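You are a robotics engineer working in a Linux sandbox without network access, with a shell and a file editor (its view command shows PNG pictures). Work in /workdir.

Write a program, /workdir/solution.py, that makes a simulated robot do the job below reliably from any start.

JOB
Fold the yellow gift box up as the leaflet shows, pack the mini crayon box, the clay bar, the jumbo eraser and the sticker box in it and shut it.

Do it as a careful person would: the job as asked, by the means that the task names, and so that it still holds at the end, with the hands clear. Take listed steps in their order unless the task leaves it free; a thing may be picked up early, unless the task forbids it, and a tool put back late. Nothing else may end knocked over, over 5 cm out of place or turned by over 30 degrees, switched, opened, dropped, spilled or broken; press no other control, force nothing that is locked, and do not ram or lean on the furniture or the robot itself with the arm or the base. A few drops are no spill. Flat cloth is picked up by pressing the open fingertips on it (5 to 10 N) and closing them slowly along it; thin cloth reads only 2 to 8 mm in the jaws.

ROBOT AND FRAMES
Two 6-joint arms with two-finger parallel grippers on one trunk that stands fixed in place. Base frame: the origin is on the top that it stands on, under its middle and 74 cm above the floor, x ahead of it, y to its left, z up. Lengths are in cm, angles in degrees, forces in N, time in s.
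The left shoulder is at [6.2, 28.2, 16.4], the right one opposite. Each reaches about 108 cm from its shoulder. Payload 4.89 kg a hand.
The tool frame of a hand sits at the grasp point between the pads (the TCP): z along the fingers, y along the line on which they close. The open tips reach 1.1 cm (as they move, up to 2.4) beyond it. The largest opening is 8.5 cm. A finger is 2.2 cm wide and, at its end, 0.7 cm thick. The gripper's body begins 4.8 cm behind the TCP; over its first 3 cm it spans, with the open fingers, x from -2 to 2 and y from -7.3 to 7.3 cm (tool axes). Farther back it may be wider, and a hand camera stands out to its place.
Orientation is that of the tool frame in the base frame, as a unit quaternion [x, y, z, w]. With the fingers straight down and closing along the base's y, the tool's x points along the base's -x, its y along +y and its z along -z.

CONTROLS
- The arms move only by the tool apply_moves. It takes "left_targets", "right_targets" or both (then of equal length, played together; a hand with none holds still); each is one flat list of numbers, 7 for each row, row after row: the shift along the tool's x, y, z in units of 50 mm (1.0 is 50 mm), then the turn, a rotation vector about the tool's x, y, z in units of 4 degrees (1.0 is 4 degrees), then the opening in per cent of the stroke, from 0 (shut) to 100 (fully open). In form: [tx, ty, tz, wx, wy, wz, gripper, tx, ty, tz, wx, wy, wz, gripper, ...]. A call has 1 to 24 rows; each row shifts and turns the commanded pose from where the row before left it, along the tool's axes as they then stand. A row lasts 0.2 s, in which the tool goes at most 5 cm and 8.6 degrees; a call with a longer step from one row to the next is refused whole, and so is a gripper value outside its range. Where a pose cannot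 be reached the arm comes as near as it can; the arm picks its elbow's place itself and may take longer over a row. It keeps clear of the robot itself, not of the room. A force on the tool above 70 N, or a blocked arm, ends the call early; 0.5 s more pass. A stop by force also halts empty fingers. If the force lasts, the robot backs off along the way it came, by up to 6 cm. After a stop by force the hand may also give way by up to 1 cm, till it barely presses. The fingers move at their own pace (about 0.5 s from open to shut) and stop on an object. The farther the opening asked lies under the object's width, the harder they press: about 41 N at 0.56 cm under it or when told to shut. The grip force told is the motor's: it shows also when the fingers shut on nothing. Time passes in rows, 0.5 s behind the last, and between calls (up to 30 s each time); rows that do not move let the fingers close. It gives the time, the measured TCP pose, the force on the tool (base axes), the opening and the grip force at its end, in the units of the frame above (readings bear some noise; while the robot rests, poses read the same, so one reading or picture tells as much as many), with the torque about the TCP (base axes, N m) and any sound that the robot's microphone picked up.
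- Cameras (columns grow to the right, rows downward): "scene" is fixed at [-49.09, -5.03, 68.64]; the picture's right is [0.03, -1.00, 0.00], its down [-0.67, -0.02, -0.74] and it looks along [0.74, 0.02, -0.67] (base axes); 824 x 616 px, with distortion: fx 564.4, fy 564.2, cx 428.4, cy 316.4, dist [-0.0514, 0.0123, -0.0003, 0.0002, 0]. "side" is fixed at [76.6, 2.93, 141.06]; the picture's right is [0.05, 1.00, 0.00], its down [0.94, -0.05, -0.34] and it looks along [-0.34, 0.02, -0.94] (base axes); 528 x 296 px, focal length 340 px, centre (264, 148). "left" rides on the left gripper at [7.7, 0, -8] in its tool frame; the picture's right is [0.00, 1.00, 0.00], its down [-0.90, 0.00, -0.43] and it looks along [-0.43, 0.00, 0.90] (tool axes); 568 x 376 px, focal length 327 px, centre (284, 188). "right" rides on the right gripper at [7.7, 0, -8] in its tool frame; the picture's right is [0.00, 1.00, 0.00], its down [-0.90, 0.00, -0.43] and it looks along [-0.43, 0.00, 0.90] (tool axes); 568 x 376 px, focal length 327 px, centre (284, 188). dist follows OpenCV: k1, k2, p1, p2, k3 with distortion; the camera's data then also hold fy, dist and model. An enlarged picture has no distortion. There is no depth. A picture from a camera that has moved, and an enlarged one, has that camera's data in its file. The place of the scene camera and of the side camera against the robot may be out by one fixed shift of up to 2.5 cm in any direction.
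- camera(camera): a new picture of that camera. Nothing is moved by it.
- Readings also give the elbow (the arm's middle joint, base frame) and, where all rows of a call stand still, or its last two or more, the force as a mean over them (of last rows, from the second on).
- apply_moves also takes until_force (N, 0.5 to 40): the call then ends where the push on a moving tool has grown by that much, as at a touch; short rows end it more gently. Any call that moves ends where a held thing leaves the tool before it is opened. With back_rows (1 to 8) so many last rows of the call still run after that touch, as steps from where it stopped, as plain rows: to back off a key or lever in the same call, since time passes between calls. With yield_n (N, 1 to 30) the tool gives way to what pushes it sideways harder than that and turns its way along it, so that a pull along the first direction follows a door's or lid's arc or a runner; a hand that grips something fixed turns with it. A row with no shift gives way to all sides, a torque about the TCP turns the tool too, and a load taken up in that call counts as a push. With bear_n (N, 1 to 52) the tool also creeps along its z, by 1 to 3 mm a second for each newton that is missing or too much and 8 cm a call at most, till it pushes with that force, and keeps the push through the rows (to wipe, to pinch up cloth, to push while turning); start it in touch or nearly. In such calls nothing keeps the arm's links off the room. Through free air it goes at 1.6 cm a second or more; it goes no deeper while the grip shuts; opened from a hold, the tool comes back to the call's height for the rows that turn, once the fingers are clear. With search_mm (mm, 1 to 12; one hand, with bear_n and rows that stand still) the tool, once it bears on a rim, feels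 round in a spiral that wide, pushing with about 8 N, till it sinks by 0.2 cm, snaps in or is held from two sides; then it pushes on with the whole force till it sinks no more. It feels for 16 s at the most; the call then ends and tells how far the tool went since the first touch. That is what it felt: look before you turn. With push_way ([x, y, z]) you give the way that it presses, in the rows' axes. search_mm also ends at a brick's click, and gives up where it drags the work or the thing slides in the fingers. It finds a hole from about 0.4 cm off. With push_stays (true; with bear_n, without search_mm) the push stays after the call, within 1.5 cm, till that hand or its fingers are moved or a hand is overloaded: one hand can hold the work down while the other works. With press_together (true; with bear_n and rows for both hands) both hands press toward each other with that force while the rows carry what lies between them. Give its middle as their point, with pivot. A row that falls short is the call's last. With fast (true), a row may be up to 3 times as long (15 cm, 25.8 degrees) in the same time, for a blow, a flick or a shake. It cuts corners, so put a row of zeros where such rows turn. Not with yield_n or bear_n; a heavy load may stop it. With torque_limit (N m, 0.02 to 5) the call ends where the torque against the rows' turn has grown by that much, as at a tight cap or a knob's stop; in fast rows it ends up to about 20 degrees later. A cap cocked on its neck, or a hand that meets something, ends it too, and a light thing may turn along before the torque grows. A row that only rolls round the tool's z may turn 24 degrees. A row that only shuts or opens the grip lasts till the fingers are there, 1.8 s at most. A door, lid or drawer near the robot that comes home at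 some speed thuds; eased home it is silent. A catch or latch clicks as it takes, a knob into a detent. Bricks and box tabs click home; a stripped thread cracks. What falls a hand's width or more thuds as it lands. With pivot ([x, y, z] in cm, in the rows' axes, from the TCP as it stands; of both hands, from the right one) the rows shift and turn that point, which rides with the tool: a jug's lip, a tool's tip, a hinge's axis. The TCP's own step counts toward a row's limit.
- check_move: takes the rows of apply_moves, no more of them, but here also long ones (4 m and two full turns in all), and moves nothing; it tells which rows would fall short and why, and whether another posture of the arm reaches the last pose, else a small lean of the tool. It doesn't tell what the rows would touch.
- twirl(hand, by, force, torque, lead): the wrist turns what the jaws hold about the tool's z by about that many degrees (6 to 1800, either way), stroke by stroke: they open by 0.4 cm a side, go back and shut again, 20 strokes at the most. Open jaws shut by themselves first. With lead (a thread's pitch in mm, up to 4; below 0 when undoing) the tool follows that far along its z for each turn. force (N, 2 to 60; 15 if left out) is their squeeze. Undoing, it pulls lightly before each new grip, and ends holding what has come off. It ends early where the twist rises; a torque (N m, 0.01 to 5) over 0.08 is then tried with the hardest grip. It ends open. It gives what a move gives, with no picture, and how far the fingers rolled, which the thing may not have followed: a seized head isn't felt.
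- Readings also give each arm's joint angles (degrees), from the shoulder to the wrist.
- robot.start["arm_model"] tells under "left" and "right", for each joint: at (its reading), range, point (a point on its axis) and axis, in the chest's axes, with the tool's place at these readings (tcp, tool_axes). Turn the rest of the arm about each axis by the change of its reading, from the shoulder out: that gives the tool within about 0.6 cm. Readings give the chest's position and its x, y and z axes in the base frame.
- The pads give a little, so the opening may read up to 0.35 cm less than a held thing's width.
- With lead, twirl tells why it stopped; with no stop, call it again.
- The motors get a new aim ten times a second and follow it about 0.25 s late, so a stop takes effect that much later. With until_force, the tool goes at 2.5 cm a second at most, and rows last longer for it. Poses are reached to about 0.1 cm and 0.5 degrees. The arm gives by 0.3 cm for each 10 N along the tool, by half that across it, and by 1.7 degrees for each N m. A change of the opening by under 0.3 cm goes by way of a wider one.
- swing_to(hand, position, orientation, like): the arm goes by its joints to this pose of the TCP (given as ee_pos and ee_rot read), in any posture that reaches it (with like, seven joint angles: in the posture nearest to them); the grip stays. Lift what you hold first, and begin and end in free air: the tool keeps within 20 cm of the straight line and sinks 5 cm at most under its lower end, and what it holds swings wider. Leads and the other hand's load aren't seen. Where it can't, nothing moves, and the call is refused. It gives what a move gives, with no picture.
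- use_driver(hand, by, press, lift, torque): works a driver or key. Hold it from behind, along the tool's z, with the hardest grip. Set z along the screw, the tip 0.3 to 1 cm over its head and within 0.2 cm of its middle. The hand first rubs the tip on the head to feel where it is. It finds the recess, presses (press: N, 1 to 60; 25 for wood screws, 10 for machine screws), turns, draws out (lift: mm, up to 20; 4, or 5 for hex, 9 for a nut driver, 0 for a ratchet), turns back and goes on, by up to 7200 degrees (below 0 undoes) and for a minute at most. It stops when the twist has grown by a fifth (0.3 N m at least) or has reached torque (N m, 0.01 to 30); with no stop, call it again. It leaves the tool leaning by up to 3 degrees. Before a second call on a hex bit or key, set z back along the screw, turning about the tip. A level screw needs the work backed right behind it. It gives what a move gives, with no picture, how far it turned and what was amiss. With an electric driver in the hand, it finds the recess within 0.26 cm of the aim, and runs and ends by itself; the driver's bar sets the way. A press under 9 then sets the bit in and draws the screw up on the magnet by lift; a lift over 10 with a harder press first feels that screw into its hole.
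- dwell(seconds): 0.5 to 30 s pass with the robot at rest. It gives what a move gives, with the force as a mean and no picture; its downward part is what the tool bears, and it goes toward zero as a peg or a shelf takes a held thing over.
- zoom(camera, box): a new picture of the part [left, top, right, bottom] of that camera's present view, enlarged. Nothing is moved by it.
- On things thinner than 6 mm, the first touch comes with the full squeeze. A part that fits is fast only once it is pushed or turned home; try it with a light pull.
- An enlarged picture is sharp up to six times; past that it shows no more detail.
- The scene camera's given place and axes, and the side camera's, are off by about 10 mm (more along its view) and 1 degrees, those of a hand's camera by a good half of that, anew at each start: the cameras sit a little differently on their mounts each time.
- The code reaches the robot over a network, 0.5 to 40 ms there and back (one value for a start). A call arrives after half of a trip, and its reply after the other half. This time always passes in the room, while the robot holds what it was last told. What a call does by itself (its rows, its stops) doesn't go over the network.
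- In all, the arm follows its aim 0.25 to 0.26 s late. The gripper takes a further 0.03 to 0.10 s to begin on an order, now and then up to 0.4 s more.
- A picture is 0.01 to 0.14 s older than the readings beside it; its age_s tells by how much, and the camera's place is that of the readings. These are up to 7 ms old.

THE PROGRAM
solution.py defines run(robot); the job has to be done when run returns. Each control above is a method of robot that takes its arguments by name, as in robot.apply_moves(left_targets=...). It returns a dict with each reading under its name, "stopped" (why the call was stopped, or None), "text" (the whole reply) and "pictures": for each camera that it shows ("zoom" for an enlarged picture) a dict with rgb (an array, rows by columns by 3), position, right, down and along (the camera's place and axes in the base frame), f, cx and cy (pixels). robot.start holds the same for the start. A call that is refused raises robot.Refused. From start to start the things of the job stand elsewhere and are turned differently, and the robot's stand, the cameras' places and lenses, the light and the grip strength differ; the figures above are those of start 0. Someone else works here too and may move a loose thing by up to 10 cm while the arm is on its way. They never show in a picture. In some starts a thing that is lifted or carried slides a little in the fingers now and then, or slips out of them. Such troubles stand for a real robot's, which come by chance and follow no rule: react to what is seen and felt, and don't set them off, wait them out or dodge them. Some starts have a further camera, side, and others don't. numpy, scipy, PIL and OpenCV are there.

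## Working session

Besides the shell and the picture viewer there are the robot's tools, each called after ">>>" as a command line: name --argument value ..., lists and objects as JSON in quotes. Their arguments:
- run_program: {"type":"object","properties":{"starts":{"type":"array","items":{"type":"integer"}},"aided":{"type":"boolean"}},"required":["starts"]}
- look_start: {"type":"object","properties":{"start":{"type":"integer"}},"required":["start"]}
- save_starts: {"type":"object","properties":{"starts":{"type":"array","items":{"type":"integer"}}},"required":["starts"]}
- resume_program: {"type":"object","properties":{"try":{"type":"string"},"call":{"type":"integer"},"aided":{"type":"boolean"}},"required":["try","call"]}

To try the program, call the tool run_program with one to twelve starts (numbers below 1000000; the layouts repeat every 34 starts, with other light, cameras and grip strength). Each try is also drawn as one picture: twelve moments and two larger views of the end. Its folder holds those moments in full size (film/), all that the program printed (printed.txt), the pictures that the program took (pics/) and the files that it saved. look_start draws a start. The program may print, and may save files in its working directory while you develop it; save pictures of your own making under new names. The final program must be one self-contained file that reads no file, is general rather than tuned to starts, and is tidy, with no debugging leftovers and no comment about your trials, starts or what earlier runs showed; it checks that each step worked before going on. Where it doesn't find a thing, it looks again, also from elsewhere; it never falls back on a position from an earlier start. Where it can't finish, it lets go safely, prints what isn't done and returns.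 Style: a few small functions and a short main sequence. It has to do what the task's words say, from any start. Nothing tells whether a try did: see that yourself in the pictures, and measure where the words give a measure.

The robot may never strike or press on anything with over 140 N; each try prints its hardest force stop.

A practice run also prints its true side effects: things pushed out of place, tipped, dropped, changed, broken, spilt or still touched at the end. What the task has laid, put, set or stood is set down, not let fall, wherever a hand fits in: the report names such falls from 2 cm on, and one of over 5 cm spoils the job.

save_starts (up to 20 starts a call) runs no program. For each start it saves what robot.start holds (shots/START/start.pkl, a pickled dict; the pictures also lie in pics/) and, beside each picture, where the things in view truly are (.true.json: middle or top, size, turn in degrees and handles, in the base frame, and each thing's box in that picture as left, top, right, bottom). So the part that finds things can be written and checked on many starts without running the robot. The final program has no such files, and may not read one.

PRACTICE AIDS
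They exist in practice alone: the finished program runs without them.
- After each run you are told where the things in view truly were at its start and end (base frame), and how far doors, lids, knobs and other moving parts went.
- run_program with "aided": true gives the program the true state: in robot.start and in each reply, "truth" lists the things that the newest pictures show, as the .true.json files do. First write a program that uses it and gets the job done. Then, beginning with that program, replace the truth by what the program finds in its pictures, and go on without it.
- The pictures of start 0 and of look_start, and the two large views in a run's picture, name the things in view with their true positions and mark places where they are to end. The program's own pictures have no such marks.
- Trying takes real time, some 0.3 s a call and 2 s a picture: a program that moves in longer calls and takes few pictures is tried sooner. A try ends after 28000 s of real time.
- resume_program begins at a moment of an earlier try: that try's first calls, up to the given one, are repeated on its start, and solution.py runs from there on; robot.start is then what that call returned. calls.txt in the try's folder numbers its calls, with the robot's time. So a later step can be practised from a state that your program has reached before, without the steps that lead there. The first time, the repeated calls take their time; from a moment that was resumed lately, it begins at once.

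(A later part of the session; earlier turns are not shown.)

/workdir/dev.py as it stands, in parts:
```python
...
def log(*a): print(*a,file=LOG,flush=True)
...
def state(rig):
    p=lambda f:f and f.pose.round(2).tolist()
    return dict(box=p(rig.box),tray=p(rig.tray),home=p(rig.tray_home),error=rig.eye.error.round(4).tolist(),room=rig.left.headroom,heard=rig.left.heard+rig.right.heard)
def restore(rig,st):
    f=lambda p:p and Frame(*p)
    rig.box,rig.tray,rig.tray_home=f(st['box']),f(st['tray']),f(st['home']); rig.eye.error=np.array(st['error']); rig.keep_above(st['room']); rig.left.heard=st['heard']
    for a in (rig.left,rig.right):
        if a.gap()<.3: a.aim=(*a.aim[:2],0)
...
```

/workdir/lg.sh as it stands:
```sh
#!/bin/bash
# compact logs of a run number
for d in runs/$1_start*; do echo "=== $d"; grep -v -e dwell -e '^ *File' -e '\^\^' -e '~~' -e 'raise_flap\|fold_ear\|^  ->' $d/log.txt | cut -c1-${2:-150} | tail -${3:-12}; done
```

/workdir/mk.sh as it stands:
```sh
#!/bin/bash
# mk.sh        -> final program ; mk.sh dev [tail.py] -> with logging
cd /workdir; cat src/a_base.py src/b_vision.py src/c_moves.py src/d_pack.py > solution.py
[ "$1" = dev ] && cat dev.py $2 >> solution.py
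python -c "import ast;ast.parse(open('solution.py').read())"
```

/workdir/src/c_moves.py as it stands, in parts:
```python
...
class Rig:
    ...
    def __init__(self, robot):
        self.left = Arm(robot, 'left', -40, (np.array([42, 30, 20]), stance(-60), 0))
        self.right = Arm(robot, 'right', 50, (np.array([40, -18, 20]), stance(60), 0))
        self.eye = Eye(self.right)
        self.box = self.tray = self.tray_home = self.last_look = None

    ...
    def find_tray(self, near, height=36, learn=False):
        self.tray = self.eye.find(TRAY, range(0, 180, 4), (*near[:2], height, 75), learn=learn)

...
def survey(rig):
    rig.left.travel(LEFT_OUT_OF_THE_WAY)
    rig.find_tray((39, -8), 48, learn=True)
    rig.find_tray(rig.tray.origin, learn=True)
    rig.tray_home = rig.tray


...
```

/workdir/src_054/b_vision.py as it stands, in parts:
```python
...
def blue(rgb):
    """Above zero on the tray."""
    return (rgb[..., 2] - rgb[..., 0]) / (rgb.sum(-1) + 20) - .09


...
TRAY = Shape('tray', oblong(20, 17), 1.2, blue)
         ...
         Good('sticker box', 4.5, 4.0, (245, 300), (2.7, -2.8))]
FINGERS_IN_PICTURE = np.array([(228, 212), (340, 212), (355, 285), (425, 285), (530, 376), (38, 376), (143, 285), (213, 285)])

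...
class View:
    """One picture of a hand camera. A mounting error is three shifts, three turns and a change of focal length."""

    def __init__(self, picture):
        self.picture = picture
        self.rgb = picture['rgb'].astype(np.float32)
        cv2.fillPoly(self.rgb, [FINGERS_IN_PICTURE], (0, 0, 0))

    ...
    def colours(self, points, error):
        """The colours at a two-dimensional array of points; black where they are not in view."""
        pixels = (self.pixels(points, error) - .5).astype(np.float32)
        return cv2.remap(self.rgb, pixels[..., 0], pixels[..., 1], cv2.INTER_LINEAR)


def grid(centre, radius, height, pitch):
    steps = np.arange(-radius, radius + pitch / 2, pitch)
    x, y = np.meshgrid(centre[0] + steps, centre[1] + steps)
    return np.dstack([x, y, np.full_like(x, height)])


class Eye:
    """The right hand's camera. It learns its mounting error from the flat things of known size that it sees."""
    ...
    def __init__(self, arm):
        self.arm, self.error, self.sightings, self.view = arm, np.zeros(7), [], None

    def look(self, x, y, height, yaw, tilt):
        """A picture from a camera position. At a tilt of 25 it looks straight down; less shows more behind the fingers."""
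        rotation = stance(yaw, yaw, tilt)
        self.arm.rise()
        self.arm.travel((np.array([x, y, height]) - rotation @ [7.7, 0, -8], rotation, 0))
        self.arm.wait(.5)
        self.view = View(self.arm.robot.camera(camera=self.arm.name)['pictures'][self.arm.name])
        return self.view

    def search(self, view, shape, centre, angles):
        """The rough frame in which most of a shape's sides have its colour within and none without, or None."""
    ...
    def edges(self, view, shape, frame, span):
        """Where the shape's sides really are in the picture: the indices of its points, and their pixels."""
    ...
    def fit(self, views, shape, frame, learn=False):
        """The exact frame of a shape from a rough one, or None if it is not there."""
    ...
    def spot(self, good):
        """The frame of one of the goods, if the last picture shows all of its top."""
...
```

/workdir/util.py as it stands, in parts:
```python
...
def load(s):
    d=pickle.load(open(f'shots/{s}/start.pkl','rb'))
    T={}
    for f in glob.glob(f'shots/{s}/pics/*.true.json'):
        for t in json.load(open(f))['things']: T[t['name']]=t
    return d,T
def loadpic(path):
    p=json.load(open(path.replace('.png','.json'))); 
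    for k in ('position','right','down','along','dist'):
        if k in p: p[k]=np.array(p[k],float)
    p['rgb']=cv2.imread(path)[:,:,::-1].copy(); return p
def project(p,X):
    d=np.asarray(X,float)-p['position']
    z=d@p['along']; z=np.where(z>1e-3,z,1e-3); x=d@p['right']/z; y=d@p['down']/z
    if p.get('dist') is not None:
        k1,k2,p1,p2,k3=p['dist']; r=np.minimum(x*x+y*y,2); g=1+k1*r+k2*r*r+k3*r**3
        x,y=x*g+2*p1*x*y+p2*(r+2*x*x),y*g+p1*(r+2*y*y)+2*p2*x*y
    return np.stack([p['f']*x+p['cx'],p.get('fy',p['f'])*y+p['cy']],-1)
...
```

```bash
cd /workdir && cat > col.py <<'E'
from util import *
np.set_printoptions(precision=2,suppress=True,linewidth=200)
def samp(p,X):
    q=project(p,np.array(X,float)); h,w=p['rgb'].shape[:2]
    ok=(q[:,0]>2)&(q[:,0]<w-3)&(q[:,1]>2)&(q[:,1]<h-3)
    if ok.sum()<len(q)*.7: return None
    q=q[ok].astype(int); return np.median(p['rgb'][q[:,1],q[:,0]].astype(float),0)
def loc(t,pts,z):
    a=np.radians(t['yaw']); c=t['centre']; return [[c[0]+u*np.cos(a)-v*np.sin(a),c[1]+u*np.sin(a)+v*np.cos(a),z] for u,v in pts]
rows=[]
for s in range(40):
    d,T=load(s)
    for cam,p in d['pictures'].items():
        p={k:(np.array(v,float) if k in('position','right','down','along') else v) for k,v in p.items()}
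        seen={t['name'] for t in json.load(open(f'shots/{s}/pics/000_{cam}.true.json'))['things']}
        if 'blue goods tray' not in seen: continue
        t=T['blue goods tray']
        tr=samp(p,loc(t,[(u,0) for u in np.linspace(-8,8,9)]+[(0,v) for v in np.linspace(-7,7,9)],.4))
        tb=samp(p,loc(t,[(14*np.cos(a),13*np.sin(a)) for a in np.linspace(0,6.28,30)],0))
        b=T['yellow gift box']; cd=samp(p,loc(b,[(u,v) for u in (-6,-3,0,3,6) for v in (-5,0,5,10)],.3))
        if tr is None or tb is None: continue
        f=lambda c:None if c is None else np.array([np.log(c[0]/c[1]),np.log(c[2]/c[1])])
        bl=lambda c:(c[2]-c[0])/(c.sum()+20); ye=lambda c:(min(c[:2])-c[2])/(c.sum()+20)
        print(s,cam,'table',tb,f(tb),'tray',tr,f(tr)-f(tb),f'blue {bl(tr):.2f}/{bl(tb):.2f}', '' if cd is None else f'card {cd} yellow {ye(cd):.2f}/{ye(tb):.2f}')
E
python col.py
```

```text
0 scene table [112.5 117.   97. ] [-0.04 -0.19] tray [62.5 84.  90. ] [-0.26  0.26] blue 0.11/-0.04 card [135.5 106.5  29. ] yellow 0.27/0.04
0 side table [109.5 111.5  94. ] [-0.02 -0.17] tray [ 78.   99.5 103. ] [-0.23  0.21] blue 0.08/-0.05 card [125.5  99.   26.5] yellow 0.27/0.05
1 scene table [106.5 114.  100.5] [-0.07 -0.13] tray [ 73.5  95.  110.5] [-0.19  0.28] blue 0.12/-0.02 card [130.  104.5  31. ] yellow 0.26/0.02
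1 side table [109.5 117.5 106. ] [-0.07 -0.1 ] tray [ 71.   96.5 108. ] [-0.24  0.22] blue 0.13/-0.01 card [107.  95.  29.] yellow 0.26/0.01
2 scene table [121.5 127.5 113.5] [-0.05 -0.12] tray [64. 77. 79.] [-0.14  0.14] blue 0.06/-0.02 card [127.  104.5  34.5] yellow 0.24/0.02
2 side table [111.5 117.  107.5] [-0.05 -0.08] tray [ 74.  100.5 119. ] [-0.26  0.25] blue 0.14/-0.01 card [127.   98.5  30.5] yellow 0.25/0.01
3 scene table [168. 177. 166.] [-0.05 -0.06] tray [118.5 150.5 169. ] [-0.19  0.18] blue 0.11/-0.00 card [168.  139.5  46.5] yellow 0.25/0.00
3 side table [161.5 161.  144. ] [ 0.   -0.11] tray [108.  142.  161.5] [-0.28  0.24] blue 0.12/-0.04 card [170.5 134.   42. ] yellow 0.25/0.03
4 scene table [126.5 130.5 115. ] [-0.03 -0.13] tray [ 98.5 122.  139.5] [-0.18  0.26] blue 0.11/-0.03 card [120.   93.5  27. ] yellow 0.26/0.03
4 side table [113.5 115.5 103. ] [-0.02 -0.11] tray [ 74.5 101.5 118.5] [-0.29  0.27] blue 0.14/-0.03 card [120.  94.  27.] yellow 0.26/0.03
5 scene table [137.  145.  139.5] [-0.06 -0.04] tray [ 91. 111. 124.] [-0.14  0.15] blue 0.10/0.01 card [137.5 114.   39. ] yellow 0.24/-0.01
5 side table [132.  148.  144.5] [-0.11 -0.02] tray [ 89.  129.5 159.5] [-0.26  0.23] blue 0.18/0.03 card [138.  117.   39.5] yellow 0.25/-0.03
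6 scene table [107.   87.5  76.5] [ 0.2  -0.13] tray [77.5 85.5 89. ] [-0.3   0.17] blue 0.04/-0.10 card [117.   92.5  25. ] yellow 0.27/0.04
6 side table [110. 114. 106.] [-0.04 -0.07] tray [ 74.5 107.  124.5] [-0.33  0.22] blue 0.15/-0.01 card [109.5  91.   27.5] yellow 0.26/0.01
7 scene table [151.5 160.  145.5] [-0.05 -0.09] tray [ 87.5 117.5 133. ] [-0.24  0.22] blue 0.13/-0.01 card [125. 101.  33.] yellow 0.24/0.01
7 side table [155.  168.  153.5] [-0.08 -0.09] tray [108.5 149.  169.5] [-0.24  0.22] blue 0.14/-0.00 card [127.  111.5  36. ] yellow 0.26/0.00
8 scene table [121.5 131.5 126.5] [-0.08 -0.04] tray [ 89.  121.5 146.5] [-0.23  0.23] blue 0.15/0.01 card [137. 110.  37.] yellow 0.24/-0.01
8 side table [118.  130.5 122. ] [-0.1  -0.07] tray [ 74.5 107.  128.5] [-0.26  0.25] blue 0.16/0.01 card [126. 104.  34.] yellow 0.25/-0.01
9 scene table [130.5 132.  117. ] [-0.01 -0.12] tray [ 79. 122.  97.] [-0.42 -0.11] blue 0.06/-0.03 card [146.5 112.5  33. ] yellow 0.25/0.03
9 side table [114.5 119.  108.5] [-0.04 -0.09] tray [ 80.  107.5 127. ] [-0.26  0.26] blue 0.14/-0.02 card [126.  100.   31.5] yellow 0.25/0.02
10 scene table [143. 160. 154.] [-0.11 -0.04] tray [114.5 140.  162. ] [-0.09  0.18] blue 0.11/0.02 card [151.  127.5  42. ] yellow 0.25/-0.02
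10 right table [135. 144. 130.] [-0.06 -0.1 ] tray [ 98. 134. 153.] [-0.25  0.23] blue 0.14/-0.01 
10 side table [141.5 146.  130. ] [-0.03 -0.12] tray [105.5 136.  153.5] [-0.22  0.24] blue 0.12/-0.03 card [151.  120.   37.5] yellow 0.25/0.03
11 scene table [108. 130. 122.] [-0.19 -0.06] tray [ 77. 114. 139.] [-0.21  0.26] blue 0.18/0.04 card [84. 81. 46.] yellow 0.15/-0.04
11 side table [122.5 129.  115.5] [-0.05 -0.11] tray [ 69.   93.5 108. ] [-0.25  0.25] blue 0.13/-0.02 card [127. 102.  32.] yellow 0.25/0.02
12 scene table [93.  99.  90.5] [-0.06 -0.09] tray [60.  79.  93.5] [-0.21  0.26] blue 0.13/-0.01 card [115.5  92.5  29. ] yellow 0.25/0.01
12 side table [123.5 126.5 113.5] [-0.02 -0.11] tray [ 75. 102. 119.] [-0.28  0.26] blue 0.14/-0.03 card [138.5 107.5  33. ] yellow 0.25/0.03
13 scene table [141.  149.5 141.5] [-0.06 -0.05] tray [ 96.  132.  160.5] [-0.26  0.25] blue 0.16/0.00 card [171.  139.   48.5] yellow 0.24/-0.00
13 side table [138.  141.5 131. ] [-0.03 -0.08] tray [ 90.  118.  139.5] [-0.25  0.24] blue 0.13/-0.02 card [158.5 124.   41. ] yellow 0.24/0.02
14 scene table [120.5 131.  113. ] [-0.08 -0.15] tray [ 79.5 111.5 122.5] [-0.25  0.24] blue 0.13/-0.02 card [127.5 104.5  30. ] yellow 0.26/0.02
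14 side table [111. 110.  93.] [ 0.01 -0.17] tray [ 72.  91. 100.] [-0.24  0.26] blue 0.10/-0.05 card [123.5  92.5  25. ] yellow 0.26/0.05
15 scene table [133.5 142.5 127. ] [-0.07 -0.12] tray [ 81.  106.5 116.5] [-0.21  0.2 ] blue 0.11/-0.02 card [127.5 101.   31. ] yellow 0.25/0.02
15 side table [112.5 115.5 100. ] [-0.03 -0.14] tray [67.5 85.  74.5] [-0.2   0.01] blue 0.03/-0.04 card [103.5  78.5  22.5] yellow 0.25/0.04
16 scene table [111.  117.5 101.5] [-0.06 -0.15] tray [ 74.   96.  109.5] [-0.2   0.28] blue 0.12/-0.03 card [104.5  84.   24. ] yellow 0.26/0.03
16 side table [107.  117.5 104.5] [-0.09 -0.12] tray [ 64.  91. 105.] [-0.26  0.26] blue 0.15/-0.01 card [102.   84.5  24.5] yellow 0.26/0.01
17 scene table [130.5 130.  109. ] [ 0.   -0.18] tray [ 84.5 107.  113.5] [-0.24  0.24] blue 0.09/-0.06 card [127.  96.  26.] yellow 0.26/0.05
17 side table [122.  131.  114.5] [-0.07 -0.13] tray [ 82.5 112.5 128. ] [-0.24  0.26] blue 0.13/-0.02 card [118.   97.5  30. ] yellow 0.25/0.02
18 scene table [142.5 143.5 121. ] [-0.01 -0.17] tray [ 94. 122. 131.] [-0.25  0.24] blue 0.10/-0.05 card [157.  120.5  35. ] yellow 0.26/0.05
18 side table [112.5 115.   98.5] [-0.02 -0.15] tray [ 71.  94. 102.] [-0.26  0.24] blue 0.11/-0.04 card [128.5  98.   28. ] yellow 0.26/0.04
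19 scene table [120.  120.5 104.5] [-0.   -0.14] tray [ 92. 116. 135.] [-0.23  0.29] blue 0.12/-0.04 card [145.  110.5  35.5] yellow 0.24/0.04
19 side table [129.  125.5 108. ] [ 0.03 -0.15] tray [ 90.  109.5 120.5] [-0.22  0.25] blue 0.09/-0.05 card [149.5 110.5  32.5] yellow 0.25/0.05
22 scene table [143.  150.  133.5] [-0.05 -0.12] tray [102.5 134.5 148.5] [-0.22  0.22] blue 0.11/-0.02 card [131. 105.  33.] yellow 0.25/0.02
22 side table [132.5 132.  109. ] [ 0.   -0.19] tray [ 86.5 109.5 115.5] [-0.24  0.24] blue 0.09/-0.06 card [137.5 104.   27.5] yellow 0.26/0.06
23 scene table [109.5 125.5 115. ] [-0.14 -0.09] tray [ 72.5 100.  117. ] [-0.19  0.24] blue 0.14/0.01 card [129.5 105.   33.5] yellow 0.25/-0.01
23 side table [117.5 124.5 111.5] [-0.06 -0.11] tray [ 78.5 107.  123. ] [-0.25  0.25] blue 0.14/-0.02 card [127.  102.   30.5] yellow 0.26/0.02
24 scene table [151.5 159.5 147. ] [-0.05 -0.08] tray [106.  141.5 161. ] [-0.24  0.21] blue 0.13/-0.01 card [150.  121.5  39. ] yellow 0.25/0.01
24 side table [ 89.  113.5 119. ] [-0.24  0.05] tray [65.  74.5 79. ] [0.11 0.01] blue 0.06/0.09 card [151.  118.5  38.5] yellow 0.24/-0.09
26 scene table [137.5 145.5 127. ] [-0.06 -0.14] tray [ 83.  114.  125.5] [-0.26  0.23] blue 0.12/-0.02 card [135.  110.   31.5] yellow 0.26/0.02
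26 side table [119.5 129.  117.5] [-0.08 -0.09] tray [ 78.  113.5 135. ] [-0.3   0.27] blue 0.16/-0.01 card [120.   97.5  30. ] yellow 0.25/0.01
27 scene table [147.  156.5 142.5] [-0.06 -0.09] tray [103.  138.5 156. ] [-0.23  0.21] blue 0.13/-0.01 card [154. 126.  39.] yellow 0.26/0.01
27 side table [115. 121. 107.] [-0.05 -0.12] tray [ 79.  105.5 122. ] [-0.24  0.27] blue 0.13/-0.02 card [120.5  94.5  28.5] yellow 0.25/0.02
28 scene table [ 95.5 107.   97. ] [-0.11 -0.1 ] tray [53.5 68.5 77.5] [-0.13  0.22] blue 0.11/0.00 card [108.5  89.5  29.5] yellow 0.24/-0.00
28 right table [64.  65.  59.5] [-0.02 -0.09] tray [46.5 45.  42. ] [0.05 0.02] blue -0.03/-0.02 
28 side table [61.5 77.5 73. ] [-0.23 -0.06] tray [48.5 49.  47. ] [0.22 0.02] blue -0.01/0.05 card [116.5  93.   27.5] yellow 0.25/-0.05
29 scene table [129.  135.  125.5] [-0.05 -0.07] tray [ 91.  116.5 134.5] [-0.2   0.22] blue 0.12/-0.01 card [142.5 111.   37. ] yellow 0.24/0.01
29 side table [122.5 125.  117. ] [-0.02 -0.07] tray [ 81.  106.5 122.5] [-0.25  0.21] blue 0.13/-0.01 card [133.5 112.5  39.5] yellow 0.24/0.01
30 scene table [119.  116.5 104. ] [ 0.02 -0.11] tray [ 84.5 108.5 108. ] [-0.27  0.11] blue 0.07/-0.04 card [111.  87.  26.] yellow 0.25/0.03
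30 side table [109.5 113.   97. ] [-0.03 -0.15] tray [ 71.5  89.5 100.5] [-0.19  0.27] blue 0.10/-0.04 card [112.5  95.5  30.5] yellow 0.25/0.04
31 scene table [131.  130.  114.5] [ 0.01 -0.13] tray [ 77.5  92.  105. ] [-0.18  0.26] blue 0.09/-0.04 card [160.5 118.5  35. ] yellow 0.25/0.04
31 side table [139.  145.5 134. ] [-0.05 -0.08] tray [62.5 62.5 73.5] [0.05 0.24] blue 0.05/-0.01 card [37. 36. 33.] yellow 0.02/0.01
32 scene table [112.  113.5  98.5] [-0.01 -0.14] tray [ 77.5 101.5 116. ] [-0.26  0.28] blue 0.12/-0.04 card [133.5 105.5  32. ] yellow 0.25/0.04
32 side table [122. 125. 112.] [-0.02 -0.11] tray [ 88.  114.5 132. ] [-0.24  0.25] blue 0.12/-0.03 card [143.5 110.5  35.5] yellow 0.24/0.03
34 scene table [121. 126. 111.] [-0.04 -0.13] tray [ 64.  90. 102.] [-0.3   0.25] blue 0.14/-0.03 card [132.  105.5  31. ] yellow 0.26/0.03
34 side table [113.5 120.  105.5] [-0.06 -0.13] tray [ 73.5 101.  112.5] [-0.26  0.24] blue 0.13/-0.02 card [136.5 108.   31. ] yellow 0.26/0.02
35 scene table [130.  129.5 108.5] [ 0.   -0.18] tray [ 91.5 112.  118. ] [-0.21  0.23] blue 0.08/-0.06 card [122.5  93.   25.5] yellow 0.26/0.05
35 side table [141.5 140.5 116. ] [ 0.01 -0.19] tray [ 93.5 113.5 121. ] [-0.2   0.26] blue 0.08/-0.06 card [136.5 102.5  29. ] yellow 0.26/0.06
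36 scene table [121. 126. 115.] [-0.04 -0.09] tray [85.5 83.  83.5] [0.07 0.1 ] blue -0.01/-0.02 card [123.5  99.   32. ] yellow 0.24/0.02
36 side table [119. 123. 113.] [-0.03 -0.08] tray [ 74.   96.5 113.5] [-0.23  0.25] blue 0.13/-0.02 card [123.5  95.   29. ] yellow 0.25/0.02
37 scene table [133.  134.5 128.5] [-0.01 -0.05] tray [ 95.5 121.  121.5] [-0.23  0.05] blue 0.07/-0.01 card [123.   98.5  30. ] yellow 0.25/0.01
37 side table [132.5 143.5 132.5] [-0.08 -0.08] tray [ 87.5 124.5 147.5] [-0.27  0.25] blue 0.16/0.00 card [141.  117.   37.5] yellow 0.25/0.00
39 scene table [161.  164.5 147. ] [-0.02 -0.11] tray [105.5 138.5 156.5] [-0.25  0.23] blue 0.12/-0.03 card [163.5 127.5  40.5] yellow 0.25/0.03
39 side table [151.5 161.  146.5] [-0.06 -0.09] tray [ 99.  137.5 159. ] [-0.27  0.24] blue 0.14/-0.01 card [159.5 129.5  38. ] yellow 0.26/0.01
```

```bash
cd /workdir && python - <<'E'
p='src/b_vision.py'; s=open(p).read()
s=s.replace("(rgb.sum(-1) + 20) - .09","(rgb.sum(-1) + 20) - .055")
s=s.replace('''    def __init__(self, picture):
        self.picture = picture
        self.rgb = picture['rgb'].astype(np.float32)''','''    def __init__(self, picture, balance):
        self.picture = picture
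        self.rgb = np.float32(picture['rgb'] * balance)''')
s=s.replace('''        self.arm, self.error, self.sightings, self.view = arm, np.zeros(7), [], None
''','''        self.arm, self.error, self.balance, self.sightings, self.view = arm, np.zeros(7), np.ones(3), [], None
''')
s=s.replace('''['pictures'][self.arm.name])
        return self.view
''','''['pictures'][self.arm.name], self.balance)
        return self.view

    def balance_on_table(self):
        """Take out the colour cast by the table, which fills most of the space between the arms."""
        rgb = self.view.colours(grid((22, -10), 18, 0, 1), self.error)
        rgb = rgb[rgb[..., 1] > 30]
        self.balance = self.balance * TABLE_TINT / np.median(rgb / rgb[:, 1:2], axis=0)
''')
s=s.replace('''FINGERS_IN_PICTURE =''','''TABLE_TINT = np.array([.95, 1, .905])
FINGERS_IN_PICTURE =''')
open(p,'w').write(s)
p='src/c_moves.py'; s=open(p).read()
s=s.replace('''    rig.find_tray((39, -8), 48, learn=True)
''','''    rig.eye.look(39, -8, 48, 75, 20)
    rig.eye.balance_on_table()
    rig.find_tray((39, -8), 48, learn=True)
''')
open(p,'w').write(s)
p='dev.py'; s=open(p).read()
s=s.replace("error=rig.eye.error.round(4).tolist(),","error=rig.eye.error.round(4).tolist(),bal=rig.eye.balance.round(3).tolist(),")
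s=s.replace("rig.eye.error=np.array(st['error']);","rig.eye.error=np.array(st['error']); rig.eye.balance=np.array(st.get('bal',[1,1,1]));")
open(p,'w').write(s)
E
./mk.sh; cat > vt.py <<'E'
import solution as S, numpy as np, glob
from util import loadpic
np.set_printoptions(precision=2,suppress=True,linewidth=200)
for r in ['056_start17','054_start10','053_start24','045_start29','045_start6','044_start0']+[x[5:] for x in glob.glob('runs/039*')]:
    fs=[f for f in sorted(glob.glob(f'runs/{r}/pics/*_right.png')) if '000_' not in f]
    if not fs: continue
    p=loadpic(fs[0]); e=S.Eye(None); e.view=S.View(p,e.balance); e.balance_on_table(); e.view=v=S.View(p,e.balance)
    f=e.search(v,S.TRAY,(39,-8),range(0,180,4)); g=f and e.fit([v],S.TRAY,f,True)
    n=g and len(e.edges(v,S.TRAY,g,.4)[0])/len(S.TRAY.points)
    print(r,p['position'],e.balance,g and g.pose,n and round(n,2),[e.spot(x) is not None for x in S.GOODS])
E
python vt.py
```

```text
056_start17 [38.96 -8.15 48.12] [0.94 1.   1.14] [ 40.45  -1.33 131.08] 0.65 [True, True, False, False]
054_start10 [39.11 -8.   48.08] [1.01 1.   1.02] [ 34.68   4.72 115.55] 0.58 [True, True, False, False]
053_start24 [38.9  -8.   48.09] [1.   1.   0.97] [29.54 -0.24 81.09] 0.78 [True, True, True, False]
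045_start29 [38.85 -8.1  48.06] [1.01 1.   0.97] [ 27.8   -8.2  140.29] 1.0 [True, True, True, True]
045_start6 [39.04 -8.07 48.08] [0.99 1.   1.  ] [ 28.2    1.65 133.76] 0.83 [True, True, False, True]
044_start0 [42.87 -1.91 34.21] [0.74 1.   3.59] None None [False, False, False, False]
039_start33 [ 39.   -10.06  46.16] [0.99 1.   1.06] [ 24.63  -5.65 112.06] 0.96 [True, True, True, True]
039_start20 [39.01 -9.96 46.16] [0.95 1.   1.04] [ 30.65  -6.79 142.67] 0.84 [True, True, True, True]
039_start44 [39.03 -9.94 46.01] [1.03 1.   0.97] [ 34.29   5.01 116.18] 0.85 [True, True, True, True]
039_start19 [38.99 -9.94 45.98] [0.95 1.   1.06] [ 54.49 -10.03 111.85] 0.93 [True, True, True, True]
039_start29 [38.86 -9.97 46.07] [1.01 1.   0.97] [ 27.2   -6.83 140.45] 0.89 [True, True, True, True]
039_start21 [ 38.83 -10.04  46.25] [1.03 1.   1.03] [ 35.47  -9.36 125.37] 0.69 [True, True, True, False]
039_start6 [ 38.96 -10.13  45.91] [0.99 1.   1.  ] [ 27.61   1.64 133.67] 1.0 [True, True, True, True]
039_start25 [38.8  -9.94 45.98] [0.96 1.   1.03] [36.16 -9.95 63.05] 0.7 [True, True, False, True]
```

```bash
cd /workdir; ./mk.sh dev
```

```text
(no output)
```

>>> run_program --starts '[17]' --aided true

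```text
start 17: the program ran to its end; ended at 807 s after 440 calls; force stops 0; side effects: none; picture: runs/057_start17/film.png
truly, at the start (base frame, cm): yellow gift box middle [8.2, 17.5, 0.2], turned 173.0 degrees; mini crayon box middle [40.3, -7.2, 1.3], turned 131.0 degrees; yellow gift box inside top [8.2, 17.3, 0.3], turned 173.0 degrees; clay bar middle [34.4, -0.4, 1.3], turned 131.0 degrees; jumbo eraser middle [46.1, -2.2, 1.2], turned 131.0 degrees; sticker box middle [40.2, 4.6, 1.3], turned 131.0 degrees; blue goods tray middle [40.2, -1.4, 0.6], turned 131.0 degrees
truly, at the end (base frame, cm): yellow gift box middle [18.5, 11.9, 0.2], turned 59.0 degrees; mini crayon box middle [17.3, 15.7, 1.2], turned -121.0 degrees; yellow gift box inside top [18.3, 12.0, 0.3], turned 59.0 degrees; clay bar middle [13.8, 10.8, 1.2], turned -121.0 degrees; jumbo eraser middle [22.3, 13.3, 1.1], turned -120.0 degrees; sticker box middle [19.1, 8.3, 1.2], turned -120.0 degrees; blue goods tray middle [40.3, -1.4, 0.6], turned 131.0 degrees; yellow gift box right side middle [22.9, 19.4, 2.6], turned to 89.2 degrees (shut 90.0, open 0.0); yellow gift box right lid wing middle [22.3, 19.2, 3.2], turned to 92.1 degrees (shut 90.0, open 0.0); yellow gift box wall top middle [24.4, 8.5, 5.0], turned to 88.8 degrees (shut 90.0, open 0.0); yellow gift box lid flap middle [23.7, 8.9, 3.0], turned to 87.1 degrees (shut 90.0, open 0.0); yellow gift box front wall middle [24.7, 8.3, 2.6], turned to 89.4 degrees (shut 90.0, open 0.0); yellow gift box inner wall middle [24.0, 8.6, 2.6], turned to 90.3 degrees (shut 90.0, open 0.0); yellow gift box right back ear middle [15.6, 20.6, 2.6], turned to 89.4 degrees (shut 90.0, open 0.0); yellow gift box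 left front ear middle [21.5, 3.5, 2.5], turned to 89.6 degrees (shut 90.0, open 0.0); yellow gift box lid middle [17.9, 12.3, 5.0], turned to 92.5 degrees (shut 90.0, open 0.0)
truly, parts that move: yellow gift box left lid wing turns from 90 (shut) to 0 (open) degrees: 0 at the start, 0 to 153.7 on the way, 90 at the end; yellow gift box left back ear turns from 90 (shut) to 0 (open) degrees: 0 at the start, 0 to 155.3 on the way, 89.4 at the end; yellow gift box left side turns from 90 (shut) to 0 (open) degrees: 0 at the start, 0 to 133.1 on the way, 90.4 at the end; yellow gift box left front ear turns from 90 (shut) to 0 (open) degrees: -0 at the start, -0.2 to 114.3 on the way, 89.6 at the end; yellow gift box back wall turns from 90 (shut) to 0 (open) degrees: -0 at the start, -1.6 to 87.3 on the way, 87.3 at the end; yellow gift box lid turns from 90 (shut) to 0 (open) degrees: 0 at the start, -0.3 to 92.5 on the way, 92.5 at the end; yellow gift box front wall turns from 90 (shut) to 0 (open) degrees: -0 at the start, -4.8 to 90.6 on the way, 89.4 at the end; yellow gift box lid flap turns from 90 (shut) to 0 (open) degrees: 0 at the start, -0.1 to 103.8 on the way, 87.1 at the end
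The box is folded, packed and shut.
```

```bash
cd /workdir; ./lg.sh 057 170 120
```

```text
=== runs/057_start17
* find the tray @ 0 0s
 find 7 tray [ 40.42  -1.31 131.14] err [-0.08 -0.22] 0.1  [ 0.   -0.01  0.06  0.01  0.02  0.    0.03]
 find 10 tray [ 40.47  -1.29 131.09] err [-0.1  -0.27] 0.1  [ 0.    0.   -0.    0.06  0.01  0.    0.04]
* slide the tray aside @ 10 7s
 find 13 tray [ 40.46  -1.31 131.02] err [-0.1  -0.25] 0.0  
 find 23 tray [ 34.27 -25.01 131.07] err [-0.03 -0.33] 0.1  
* lay out the flat box @ 23 22s
 find 26 flat box [ 7.34 17.27 83.05] err [-0.33  0.82] 0.0  [-0.01 -0.37 -0.05  0.58 -0.33  0.04 -0.23]
drag_blank @ 27 29s
 find 37 flat box [19.25 17.61 73.93] err [-0.39  0.67] -0.1  
drag_blank @ 38 49s
 find 48 flat box [25.36 16.59 65.13] err [-0.41  0.63] 0.1  
turn_blank @ 49 67s
 find 59 flat box [32.58  9.39 30.05] err [-0.76  0.32] 0.1  
turn_blank @ 60 85s
 find 70 flat box [33.   7.7 23.7] err [-0.87  0.27] -0.3  
drag_blank @ 71 99s
 find 81 flat box [30.08  5.86 23.28] err [-0.77  0.29] 0.3  
 find 88 flat box [30.85  5.83 23.35] err [-0.08 -0.04] 0.3  [ 0.28 -0.02 -0.05  0.44 -0.05  0.1  -0.35]
* raise the right side wall @ 88 119s
 find 109 box [30.86  5.87 23.27] err [-0.09 -0.1 ] 0.3 Ls=78 
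 sees [-0.15]  Ls=78
* raise the left side wall @ 109 158s
 find 135 box [31.03  5.78 23.44] err [-0.11 -0.08] 0.4 Ls=78 Rs=79 
 sees [-0.15]  Ls=78 Rs=79
* fold in the front ears @ 135 206s
 find 159 lid [30.99  5.79 23.24] err [-0.14 -0.06] 0.2 Ls=77 Rfe=66 Rs=78 
 sees [-0.1  -0.15]  Ls=77 Rfe=66 Rs=78
* raise the front wall @ 159 251s
 find 188 lid [30.96  5.82 23.39] err [-0.11 -0.16] 0.4 F=48 I=5 Ls=69 Rfe=70 Rs=69 T=37 
 sees [-0.11]  F=48 I=5 Ls=69 Rfe=70 Rs=69 T=37
* lock the inner wall @ 188 306s
roll_inner_wall @ 192 310s
  !! 206 t376 ['heard: click, click']
 find 215 lid [30.99  5.68 23.25] err [-0.1 -0.2] 0.3 F=89 I=91 Ls=89 Rs=89 T=88 
 sees [-0.15]  F=89 I=91 Ls=89 Rs=89 T=88
* fold in the back ears @ 215 346s
 find 239 lid [31.14  5.63 23.25] err [-0.16 -0.22] 0.3 F=89 I=90 Lbe=91 Lfe=90 Ls=89 Rbe=90 Rs=89 T=89 
 sees [-0.14 -0.14]  F=89 I=90 Lbe=91 Lfe=90 Ls=89 Rbe=90 Rs=89 T=89
* crease the back wall @ 239 392s
take_side_wall @ 239 392s
 find 258 lid [ 41.91  -1.78 -25.36] err [ 0.01 -0.34] -0.4 F=89 I=90 Lbe=90 Lfe=90 Ls=90 Rbe=89 Rs=89 T=89 
 sees [0.11]  F=89 I=90 Lbe=90 Lfe=90 Ls=90 Rbe=89 Rs=89 T=89
* fold the right flap of the lid @ 258 432s
 sees [-0.14]  F=89 I=90 Lbe=90 Lfe=90 Lw=91 Ls=90 Rbe=89 Rs=89 T=89
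* fold the left flap of the lid @ 279 472s
 sees [-0.15]  F=89 I=90 Lbe=90 Lfe=90 Lw=91 Ls=89 Rbe=89 Rw=94 Rs=89 T=89
* fold the tuck @ 300 510s
 sees [-0.13]  F=89 I=90 Lbe=90 Lfe=90 Lw=91 Ls=89 Rbe=89 Rw=94 Rs=89 T=89
* tip the box back @ 321 551s
 sees [-0.15]  F=89 I=90 Lbe=90 Lfe=90 Lw=91 Ls=89 Rbe=89 Rw=94 Rs=89 T=89
take_side_wall @ 324 552s
 find 335 open box [ 42.17  -1.97 -25.45] err [ 0.   -0.08] -0.5 B=38 Lbe=90 Lw=91 Ls=90 Tk=60 Rbe=89 Rw=94 Rs=89 T=89 
* pack the mini crayon box @ 335 564s
 spot 338 mini crayon box [ 33.99 -31.23  40.6 ] err [-0.24 -0.11] -0.4
 find 350 open box [ 42.16  -1.98 -25.5 ] err [-0.   -0.09] -0.5 B=38 Lbe=90 Lw=91 Ls=90 Tk=60 Rbe=89 Rw=94 Rs=89 T=89 
 spot 350 mini crayon box [ 40.47   1.73 153.43] err [0.22 0.08] -0.6
* pack the clay bar @ 350 582s
 spot 353 clay bar [ 28.04 -24.37  40.91] err [-0.17  0.05] -0.1
 find 365 open box [ 42.16  -1.97 -25.51] err [-0.01 -0.08] -0.5 B=38 Lbe=90 Lw=91 Ls=90 Tk=60 Rbe=89 Rw=94 Rs=89 T=89 
 spot 365 clay bar [ 37.46  -3.59 154.54] err [0.18 0.18] 0.5
* pack the jumbo eraser @ 365 600s
 spot 368 jumbo eraser [ 39.94 -26.05  40.91] err [-0.15 -0.07] -0.1
 find 380 open box [ 42.17  -1.99 -25.45] err [-0.08 -0.14] -0.5 B=38 Lbe=90 Lw=91 Ls=90 Tk=60 Rbe=89 Rw=94 Rs=89 T=89 
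 spot 380 jumbo eraser [ 45.9   -0.34 155.56] err [0.03 0.17] 0.6
* pack the sticker box @ 380 617s
 spot 383 sticker box [ 34.06 -19.18  41.42] err [-0.08 -0.03] 0.4
 find 395 open box [ 42.2   -1.98 -25.5 ] err [-0.06 -0.12] -0.5 B=38 Lbe=90 Lw=91 Ls=90 Tk=60 Rbe=89 Rw=94 Rs=89 T=89 
 spot 395 sticker box [ 43.    -5.65 155.22] err [0.03 0.18] 0.2
* shut the lid @ 395 636s
swing_lid @ 399 640s
 find 413 shut box [ 42.13  -1.97 -25.67] err [-0.03 -0.1 ] 0.3 B=87 Lbe=89 Lw=90 Ls=90 Lid=92 Tk=87 Rbe=89 Rw=92 Rs=89 T=89 
 sees [-0.16]  B=87 Lbe=89 Lw=90 Ls=90 Lid=92 Tk=87 Rbe=89 Rw=92 Rs=89 T=89
* push the box aside @ 417 681s
 sees [-0.15 -0.15 -0.15 -0.16] HIDDEN F=89 I=90 Lfe=90 Lw=90 Lid=92 Tk=87 Rbe=89 Rw=92 Rs=89 T=89
* slide the tray back @ 426 694s
 find 429 tray [ 34.   -25.29 130.88] err [0.   0.13] -0.1 F=89 I=90 Lfe=90 Lid=92 Tk=87 Rbe=89 Rw=92 Rs=89 T=89 
 find 439 tray [ 40.31  -1.53 131.42] err [-0.11  0.08] 0.4 F=89 I=90 Lfe=90 Lid=92 Tk=87 Rbe=89 Rw=92 Rs=89 T=89 
```

View /workdir/runs/057_start17/film.png

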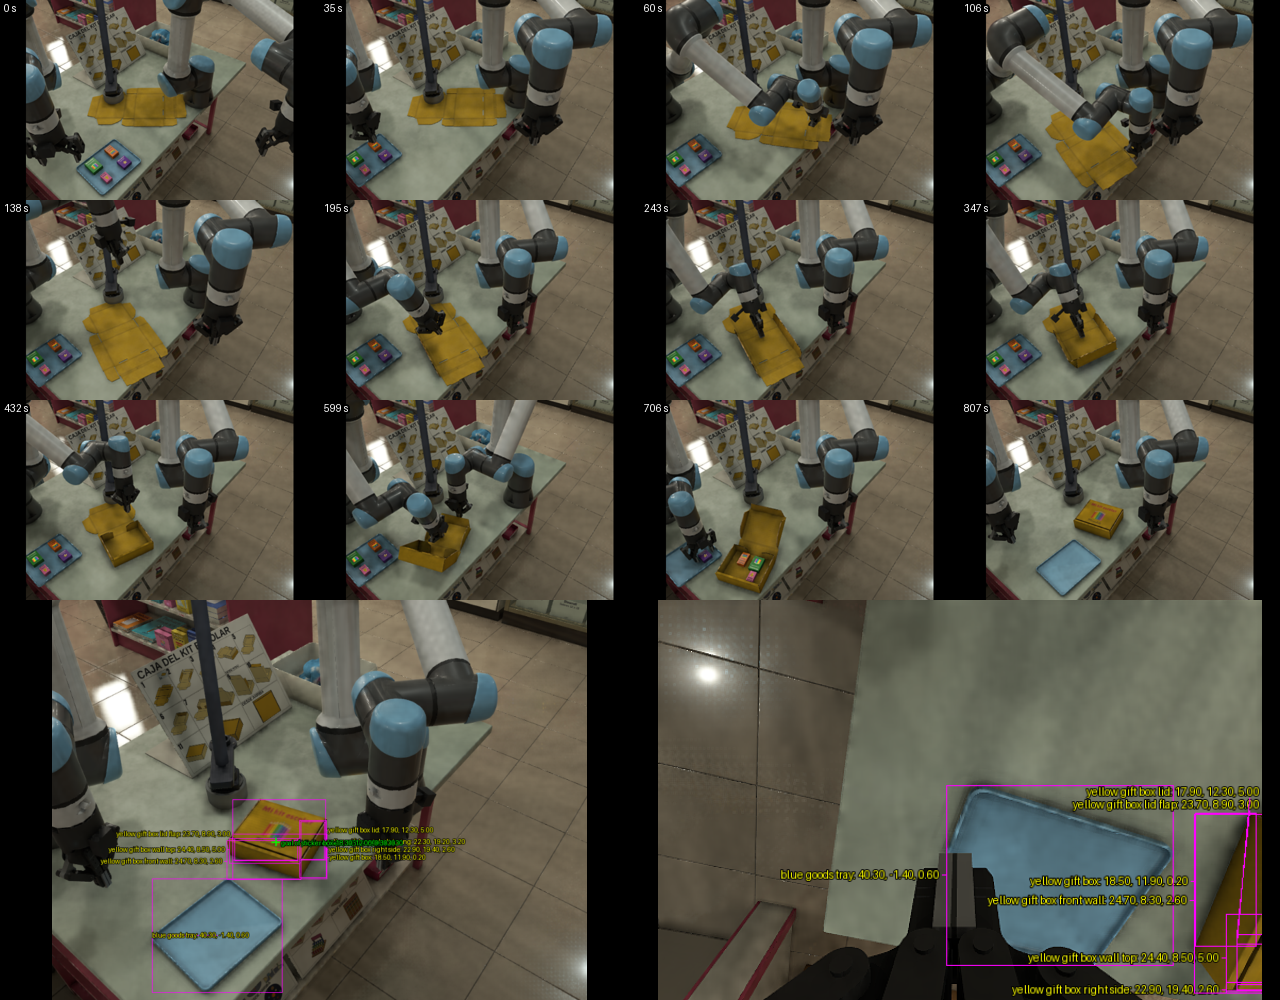

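```bash
cd /workdir && cp -r src src_057; sed -n '/\* raise the right side/,/\* fold in the front ears/p;/\* raise the front wall/,/\* fold in the back ears/p' runs/057_start17/moves.txt | cut -c1-100; cat runs/057_start17/printed.txt | tail -5
```

```text
* raise the right side wall
89 t150 r 8 tip [ -1.09 -25.64  17.52] F [-0.1 -0.6 -0.8] gap 0.0 
90 t155 l 22 tip [-0.12  1.61  9.34] F [ 0.8  1.2 -0.3] gap 0.02 
91 t156 l 3 tip [-0.05  1.59  1.15] F [ 0.  -0.2 -0.1] gap 0.02 
92 t157 l 7 tip [-0.01  1.58  0.48] F [-0.4 -0.7  0.7] gap 0.02 stopped in row 5 (left hand): the fo
93 t159 l 4 tip [0.   1.6  0.31] F [-3.7  3.8 22.7] gap 0.02 
94 t161 r 8 tip [ -0.43 -15.63   8.92] F [0.2 0.1 0.4] gap 0.0 
95 t162 r 3 tip [ -0.45 -15.81   1.04] F [-0.7 -0.4 -0.3] gap 0.0 
96 t163 r 5 tip [ -0.61 -15.16   0.16] F [ 0.2 -1.2 -0.3] gap 0.0 
97 t164 r 2 tip [ -0.58 -14.96  -0.01] F [-0.9 -1.8  3.1] gap 0.0 
98 t166 r 5 tip [ -0.53 -14.48   0.03] F [ 1.6 -7.9 -0.2] gap 0.0 
99 t169 r 14 tip [ -0.52 -11.34   4.41] F [-1.9 -5.9  6.5] gap 0.0 
100 t170 r 3 tip [ -0.5  -15.32   2.1 ] F [ 0.2 -0.4 -0.2] gap 0.0 
101 t174 r 14 tip [-0.53 -7.19  2.97] F [-1.4 -2.1  2.2] gap 0.0 
103 t183 r 5 tip [ -0.57 -11.97   3.1 ] F [-0.5 -0.6  0.6] gap 0.0 
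104 t184 r 2 tip [ -0.59 -11.98   8.99] F [ 0.2 -1.3  0.4] gap 0.0 
105 t185 l 2 tip [0.07 1.49 8.38] F [-0.3  0.3  0.1] gap 0.02 
106 t188 l 14 tip [19.75 17.7  17.51] F [ 0.2 -0.2 -0.7] gap 0.02 
107 t190 r 6 tip [-3.98  3.78 27.44] F [-0.8  0.4 -1.3] gap 0.0 
* raise the left side wall
110 t193 r 8 tip [ -1.12 -25.54  17.69] F [0.8 0.8 0.4] gap 0.0 
111 t195 r 6 tip [-0.24 -1.8   8.91] F [-0.8 -0.5  0.7] gap 0.0 
112 t196 r 3 tip [ 0.04 -1.43  1.48] F [ 0.2 -1.  -0.6] gap 0.0 
113 t198 r 7 tip [ 0.16 -1.48  0.43] F [ 0.7 -0.5  1.3] gap 0.0 stopped in row 6 (right hand): the f
114 t199 r 4 tip [ 0.15 -1.49  0.3 ] F [-6.9 -1.3 23.6] gap 0.0 
115 t201 l 5 tip [-0.49 15.99  9.15] F [1.  0.5 0.2] gap 0.02 
116 t202 l 3 tip [-0.56 15.52  0.96] F [-0.9 -0.1  0.7] gap 0.02 
117 t204 l 5 tip [-0.43 15.27  0.01] F [-0.6  0.6  1.1] gap 0.02 
118 t205 l 2 tip [-0.49 14.89  0.02] F [ 0.5 -0.1 -1.1] gap 0.02 
119 t206 l 5 tip [-0.55 14.58  0.01] F [ 0.2 16.7  8.4] gap 0.02 
120 t210 l 14 tip [-0.48 11.37  4.  ] F [-0.4  3.8  0.3] gap 0.02 
121 t211 l 3 tip [-0.48 15.42  2.16] F [0.3 0.3 0. ] gap 0.02 
122 t213 l 9 tip [-0.47 15.32  0.14] F [-0.4  0.5 -0.8] gap 0.02 
123 t214 l 3 tip [-0.57 14.96  0.02] F [-0.2 -0.8  1.4] gap 0.02 
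124 t218 l 15 tip [-0.49 11.23  3.94] F [0.7 3.8 0.1] gap 0.02 
125 t219 l 3 tip [-0.53 15.35  2.11] F [0.  0.1 0.1] gap 0.02 
126 t222 l 14 tip [-0.49  7.23  2.86] F [-1.7  1.4  2.7] gap 0.02 
128 t231 l 5 tip [-0.49 12.11  3.07] F [ 0.1 -0.4  1.1] gap 0.02 
129 t232 l 2 tip [-0.42 12.06  9.1 ] F [0.5 0.6 1.5] gap 0.02 
130 t233 r 2 tip [ 0.16 -1.5   8.14] F [-0.3  0.3 -0.7] gap 0.0 
131 t235 l 6 tip [19.86 17.84 17.8 ] F [-0.1  0.3  0.1] gap 0.02 
132 t236 r 1 tip [ 0.16 -1.52  8.92] F [ 0.9 -0.6  0.5] gap 0.0 
133 t239 r 14 tip [-3.96  3.78 27.66] F [ 0.1 -0.4  0. ] gap 0.0 
* fold in the front ears
* raise the front wall
160 t292 r 5 tip [-3.98  0.1   9.38] F [-0.7  0.1  0.4] gap 0.0 
161 t293 r 3 tip [-4.19 -0.05  1.34] F [ 0.7 -0.4  0.1] gap 0.0 
162 t294 r 7 tip [-4.2  -0.02  0.5 ] F [-0.6  0.1  2.3] gap 0.0 stopped in row 5 (right hand): the f
163 t296 r 4 tip [-4.19 -0.01  0.35] F [-3.5 -4.5 25.5] gap 0.0 
164 t299 l 13 tip [19.36 -0.05  8.83] F [1.  0.  0.5] gap 0.02 
165 t300 l 3 tip [19.77  0.02  1.19] F [-0.4 -0.6  0.3] gap 0.02 
166 t302 l 6 tip [19.11  0.06  0.02] F [ 0.9  0.6 -0.2] gap 0.02 
167 t303 l 2 tip [18.87  0.1   0.03] F [ 0.8 -0.6  0.3] gap 0.02 
168 t304 l 6 tip [18.5  -0.06 -0.02] F [10.   1.3  0.5] gap 0.02 
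169 t308 l 14 tip [14.97 -0.04  4.84] F [4.8 2.9 4.6] gap 0.02 
170 t309 l 3 tip [19.28 -0.12  2.36] F [-0.2 -0.  -0.5] gap 0.02 
171 t312 l 14 tip [12.68  0.08  4.39] F [ 3.7 -0.5  1.1] gap 0.02 
173 t317 l 5 tip [16.44  0.13  2.65] F [-0.2  0.1 -0.1] gap 0.02 
174 t318 l 2 tip [16.46  0.    8.83] F [-0.2  0.1 -0.1] gap 0.02 
175 t321 l 13 tip [15.76  0.09  7.37] F [ 0.2 -0.3 -0.1] gap 3.6 
176 t323 l 4 tip [13.17  0.04  2.51] F [ 0.3 -0.9 -0.4] gap 3.6 
177 t324 l 2 tip [13.21 -0.04  2.48] F [ 0.1 -0.5  0.8] gap 0.31 
178 t329 l 24 tip [6.6  0.02 7.65] F [ 4.6 -0.5 -4.1] gap 0.25 
180 t336 l 3 tip [8.83 0.04 6.82] F [-1.1 -0.3 -3.7] gap 0.25 
181 t337 l 2 tip [8.83 0.04 6.98] F [0.4 0.1 1.2] gap 3.6 
182 t338 l 1 tip [ 7.63 -0.01 11.2 ] F [ 0.2  0.7 -0.4] gap 3.6 
183 t339 r 2 tip [-4.12 -0.34  7.9 ] F [-0.8  0.  -0.5] gap 0.0 
184 t341 l 6 tip [19.59 17.94 17.37] F [0.7 0.  0.3] gap 0.01 
185 t341 r 1 tip [-4.15 -0.24  9.05] F [ 0.1  0.9 -0.3] gap 0.0 
186 t343 r 5 tip [-7.8   3.95 25.71] F [-0.3 -0.3  0.3] gap 0.0 
* lock the inner wall
189 t346 r 5 tip [-4.25 -0.07  9.34] F [-0.8 -0.5  1.2] gap 0.0 
190 t347 r 3 tip [-4.06 -0.05  1.21] F [-0.5  0.4  0.4] gap 0.0 
191 t348 r 7 tip [-3.99  0.03  0.5 ] F [-0.4 -0.5  0.1] gap 0.0 stopped in row 5 (right hand): the f
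192 t350 r 4 tip [-4.    0.05  0.33] F [-2.9 -3.7 25.8] gap 0.0 
193 t352 l 6 tip [14.14  3.47 10.23] F [1.1 0.2 0.3] gap 4.29 
194 t357 l 24 tip [7.01 3.49 6.12] F [ 0.1 -0.   2.3] gap 4.34 
195 t361 l 17 tip [6.52 3.51 1.25] F [-4.1  0.4  3.6] gap 4.4 
196 t363 l 7 tip [6.33 3.47 0.88] F [2.5 1.  3. ] gap 3.78 
197 t364 l 3 tip [7.03 3.53 0.95] F [16.7  4.4  8.4] gap 1.9 
198 t366 l 2 tip [7.   3.54 1.09] F [8.9 4.5 1.3] gap 1.37 
199 t367 l 3 tip [6.88 3.55 1.15] F [ 3.6  2.3 -1.5] gap 1.08 
200 t368 l 2 tip [6.84 3.54 1.16] F [ 4.2  0.5 -4.7] gap 0.94 
201 t369 r 2 tip [-3.98 -0.07  8.16] F [ 0.1 -0.5 -0.2] gap 0.0 
202 t371 r 6 tip [ 6.76 -5.05  9.27] F [ 0.4 -0.4 -0.5] gap 0.0 
203 t372 r 1 tip [ 6.81 -4.98  6.62] F [ 0.2 -0.3  1.6] gap 0.0 
204 t373 r 7 tip [ 6.75 -4.93  5.86] F [-0.   1.   0.1] gap 0.0 stopped in row 5 (right hand): the f
205 t375 r 4 tip [ 6.84 -4.94  5.75] F [-1.4  2.7 15.7] gap 0.0 
206 t376 l 2 tip [6.77 3.44 1.15] F [ 0.8 -0.4  0.3] gap 1.24 
207 t377 r 4 tip [ 7.   -4.96  5.59] F [-2.6  1.9 30.2] gap 0.0 
208 t378 l 2 tip [6.8  3.44 1.22] F [ 0.3 -0.3 -0.4] gap 2.62 
209 t379 r 1 tip [ 6.79 -4.92  7.9 ] F [-0.4  0.8  0.3] gap 0.0 
210 t380 l 2 tip [6.6  3.48 9.13] F [-0.3 -0.3  1.2] gap 2.62 
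211 t381 l 5 tip [19.79 17.76 17.55] F [-0.5  0.3 -0.6] gap 0.0 
212 t382 r 1 tip [ 6.83 -4.99  8.97] F [ 0.3 -0.   0.6] gap 0.0 
213 t384 r 7 tip [-7.99  3.57 25.72] F [-0.1  0.3  0.2] gap 0.0 
* fold in the back ears
The box is folded, packed and shut.
```

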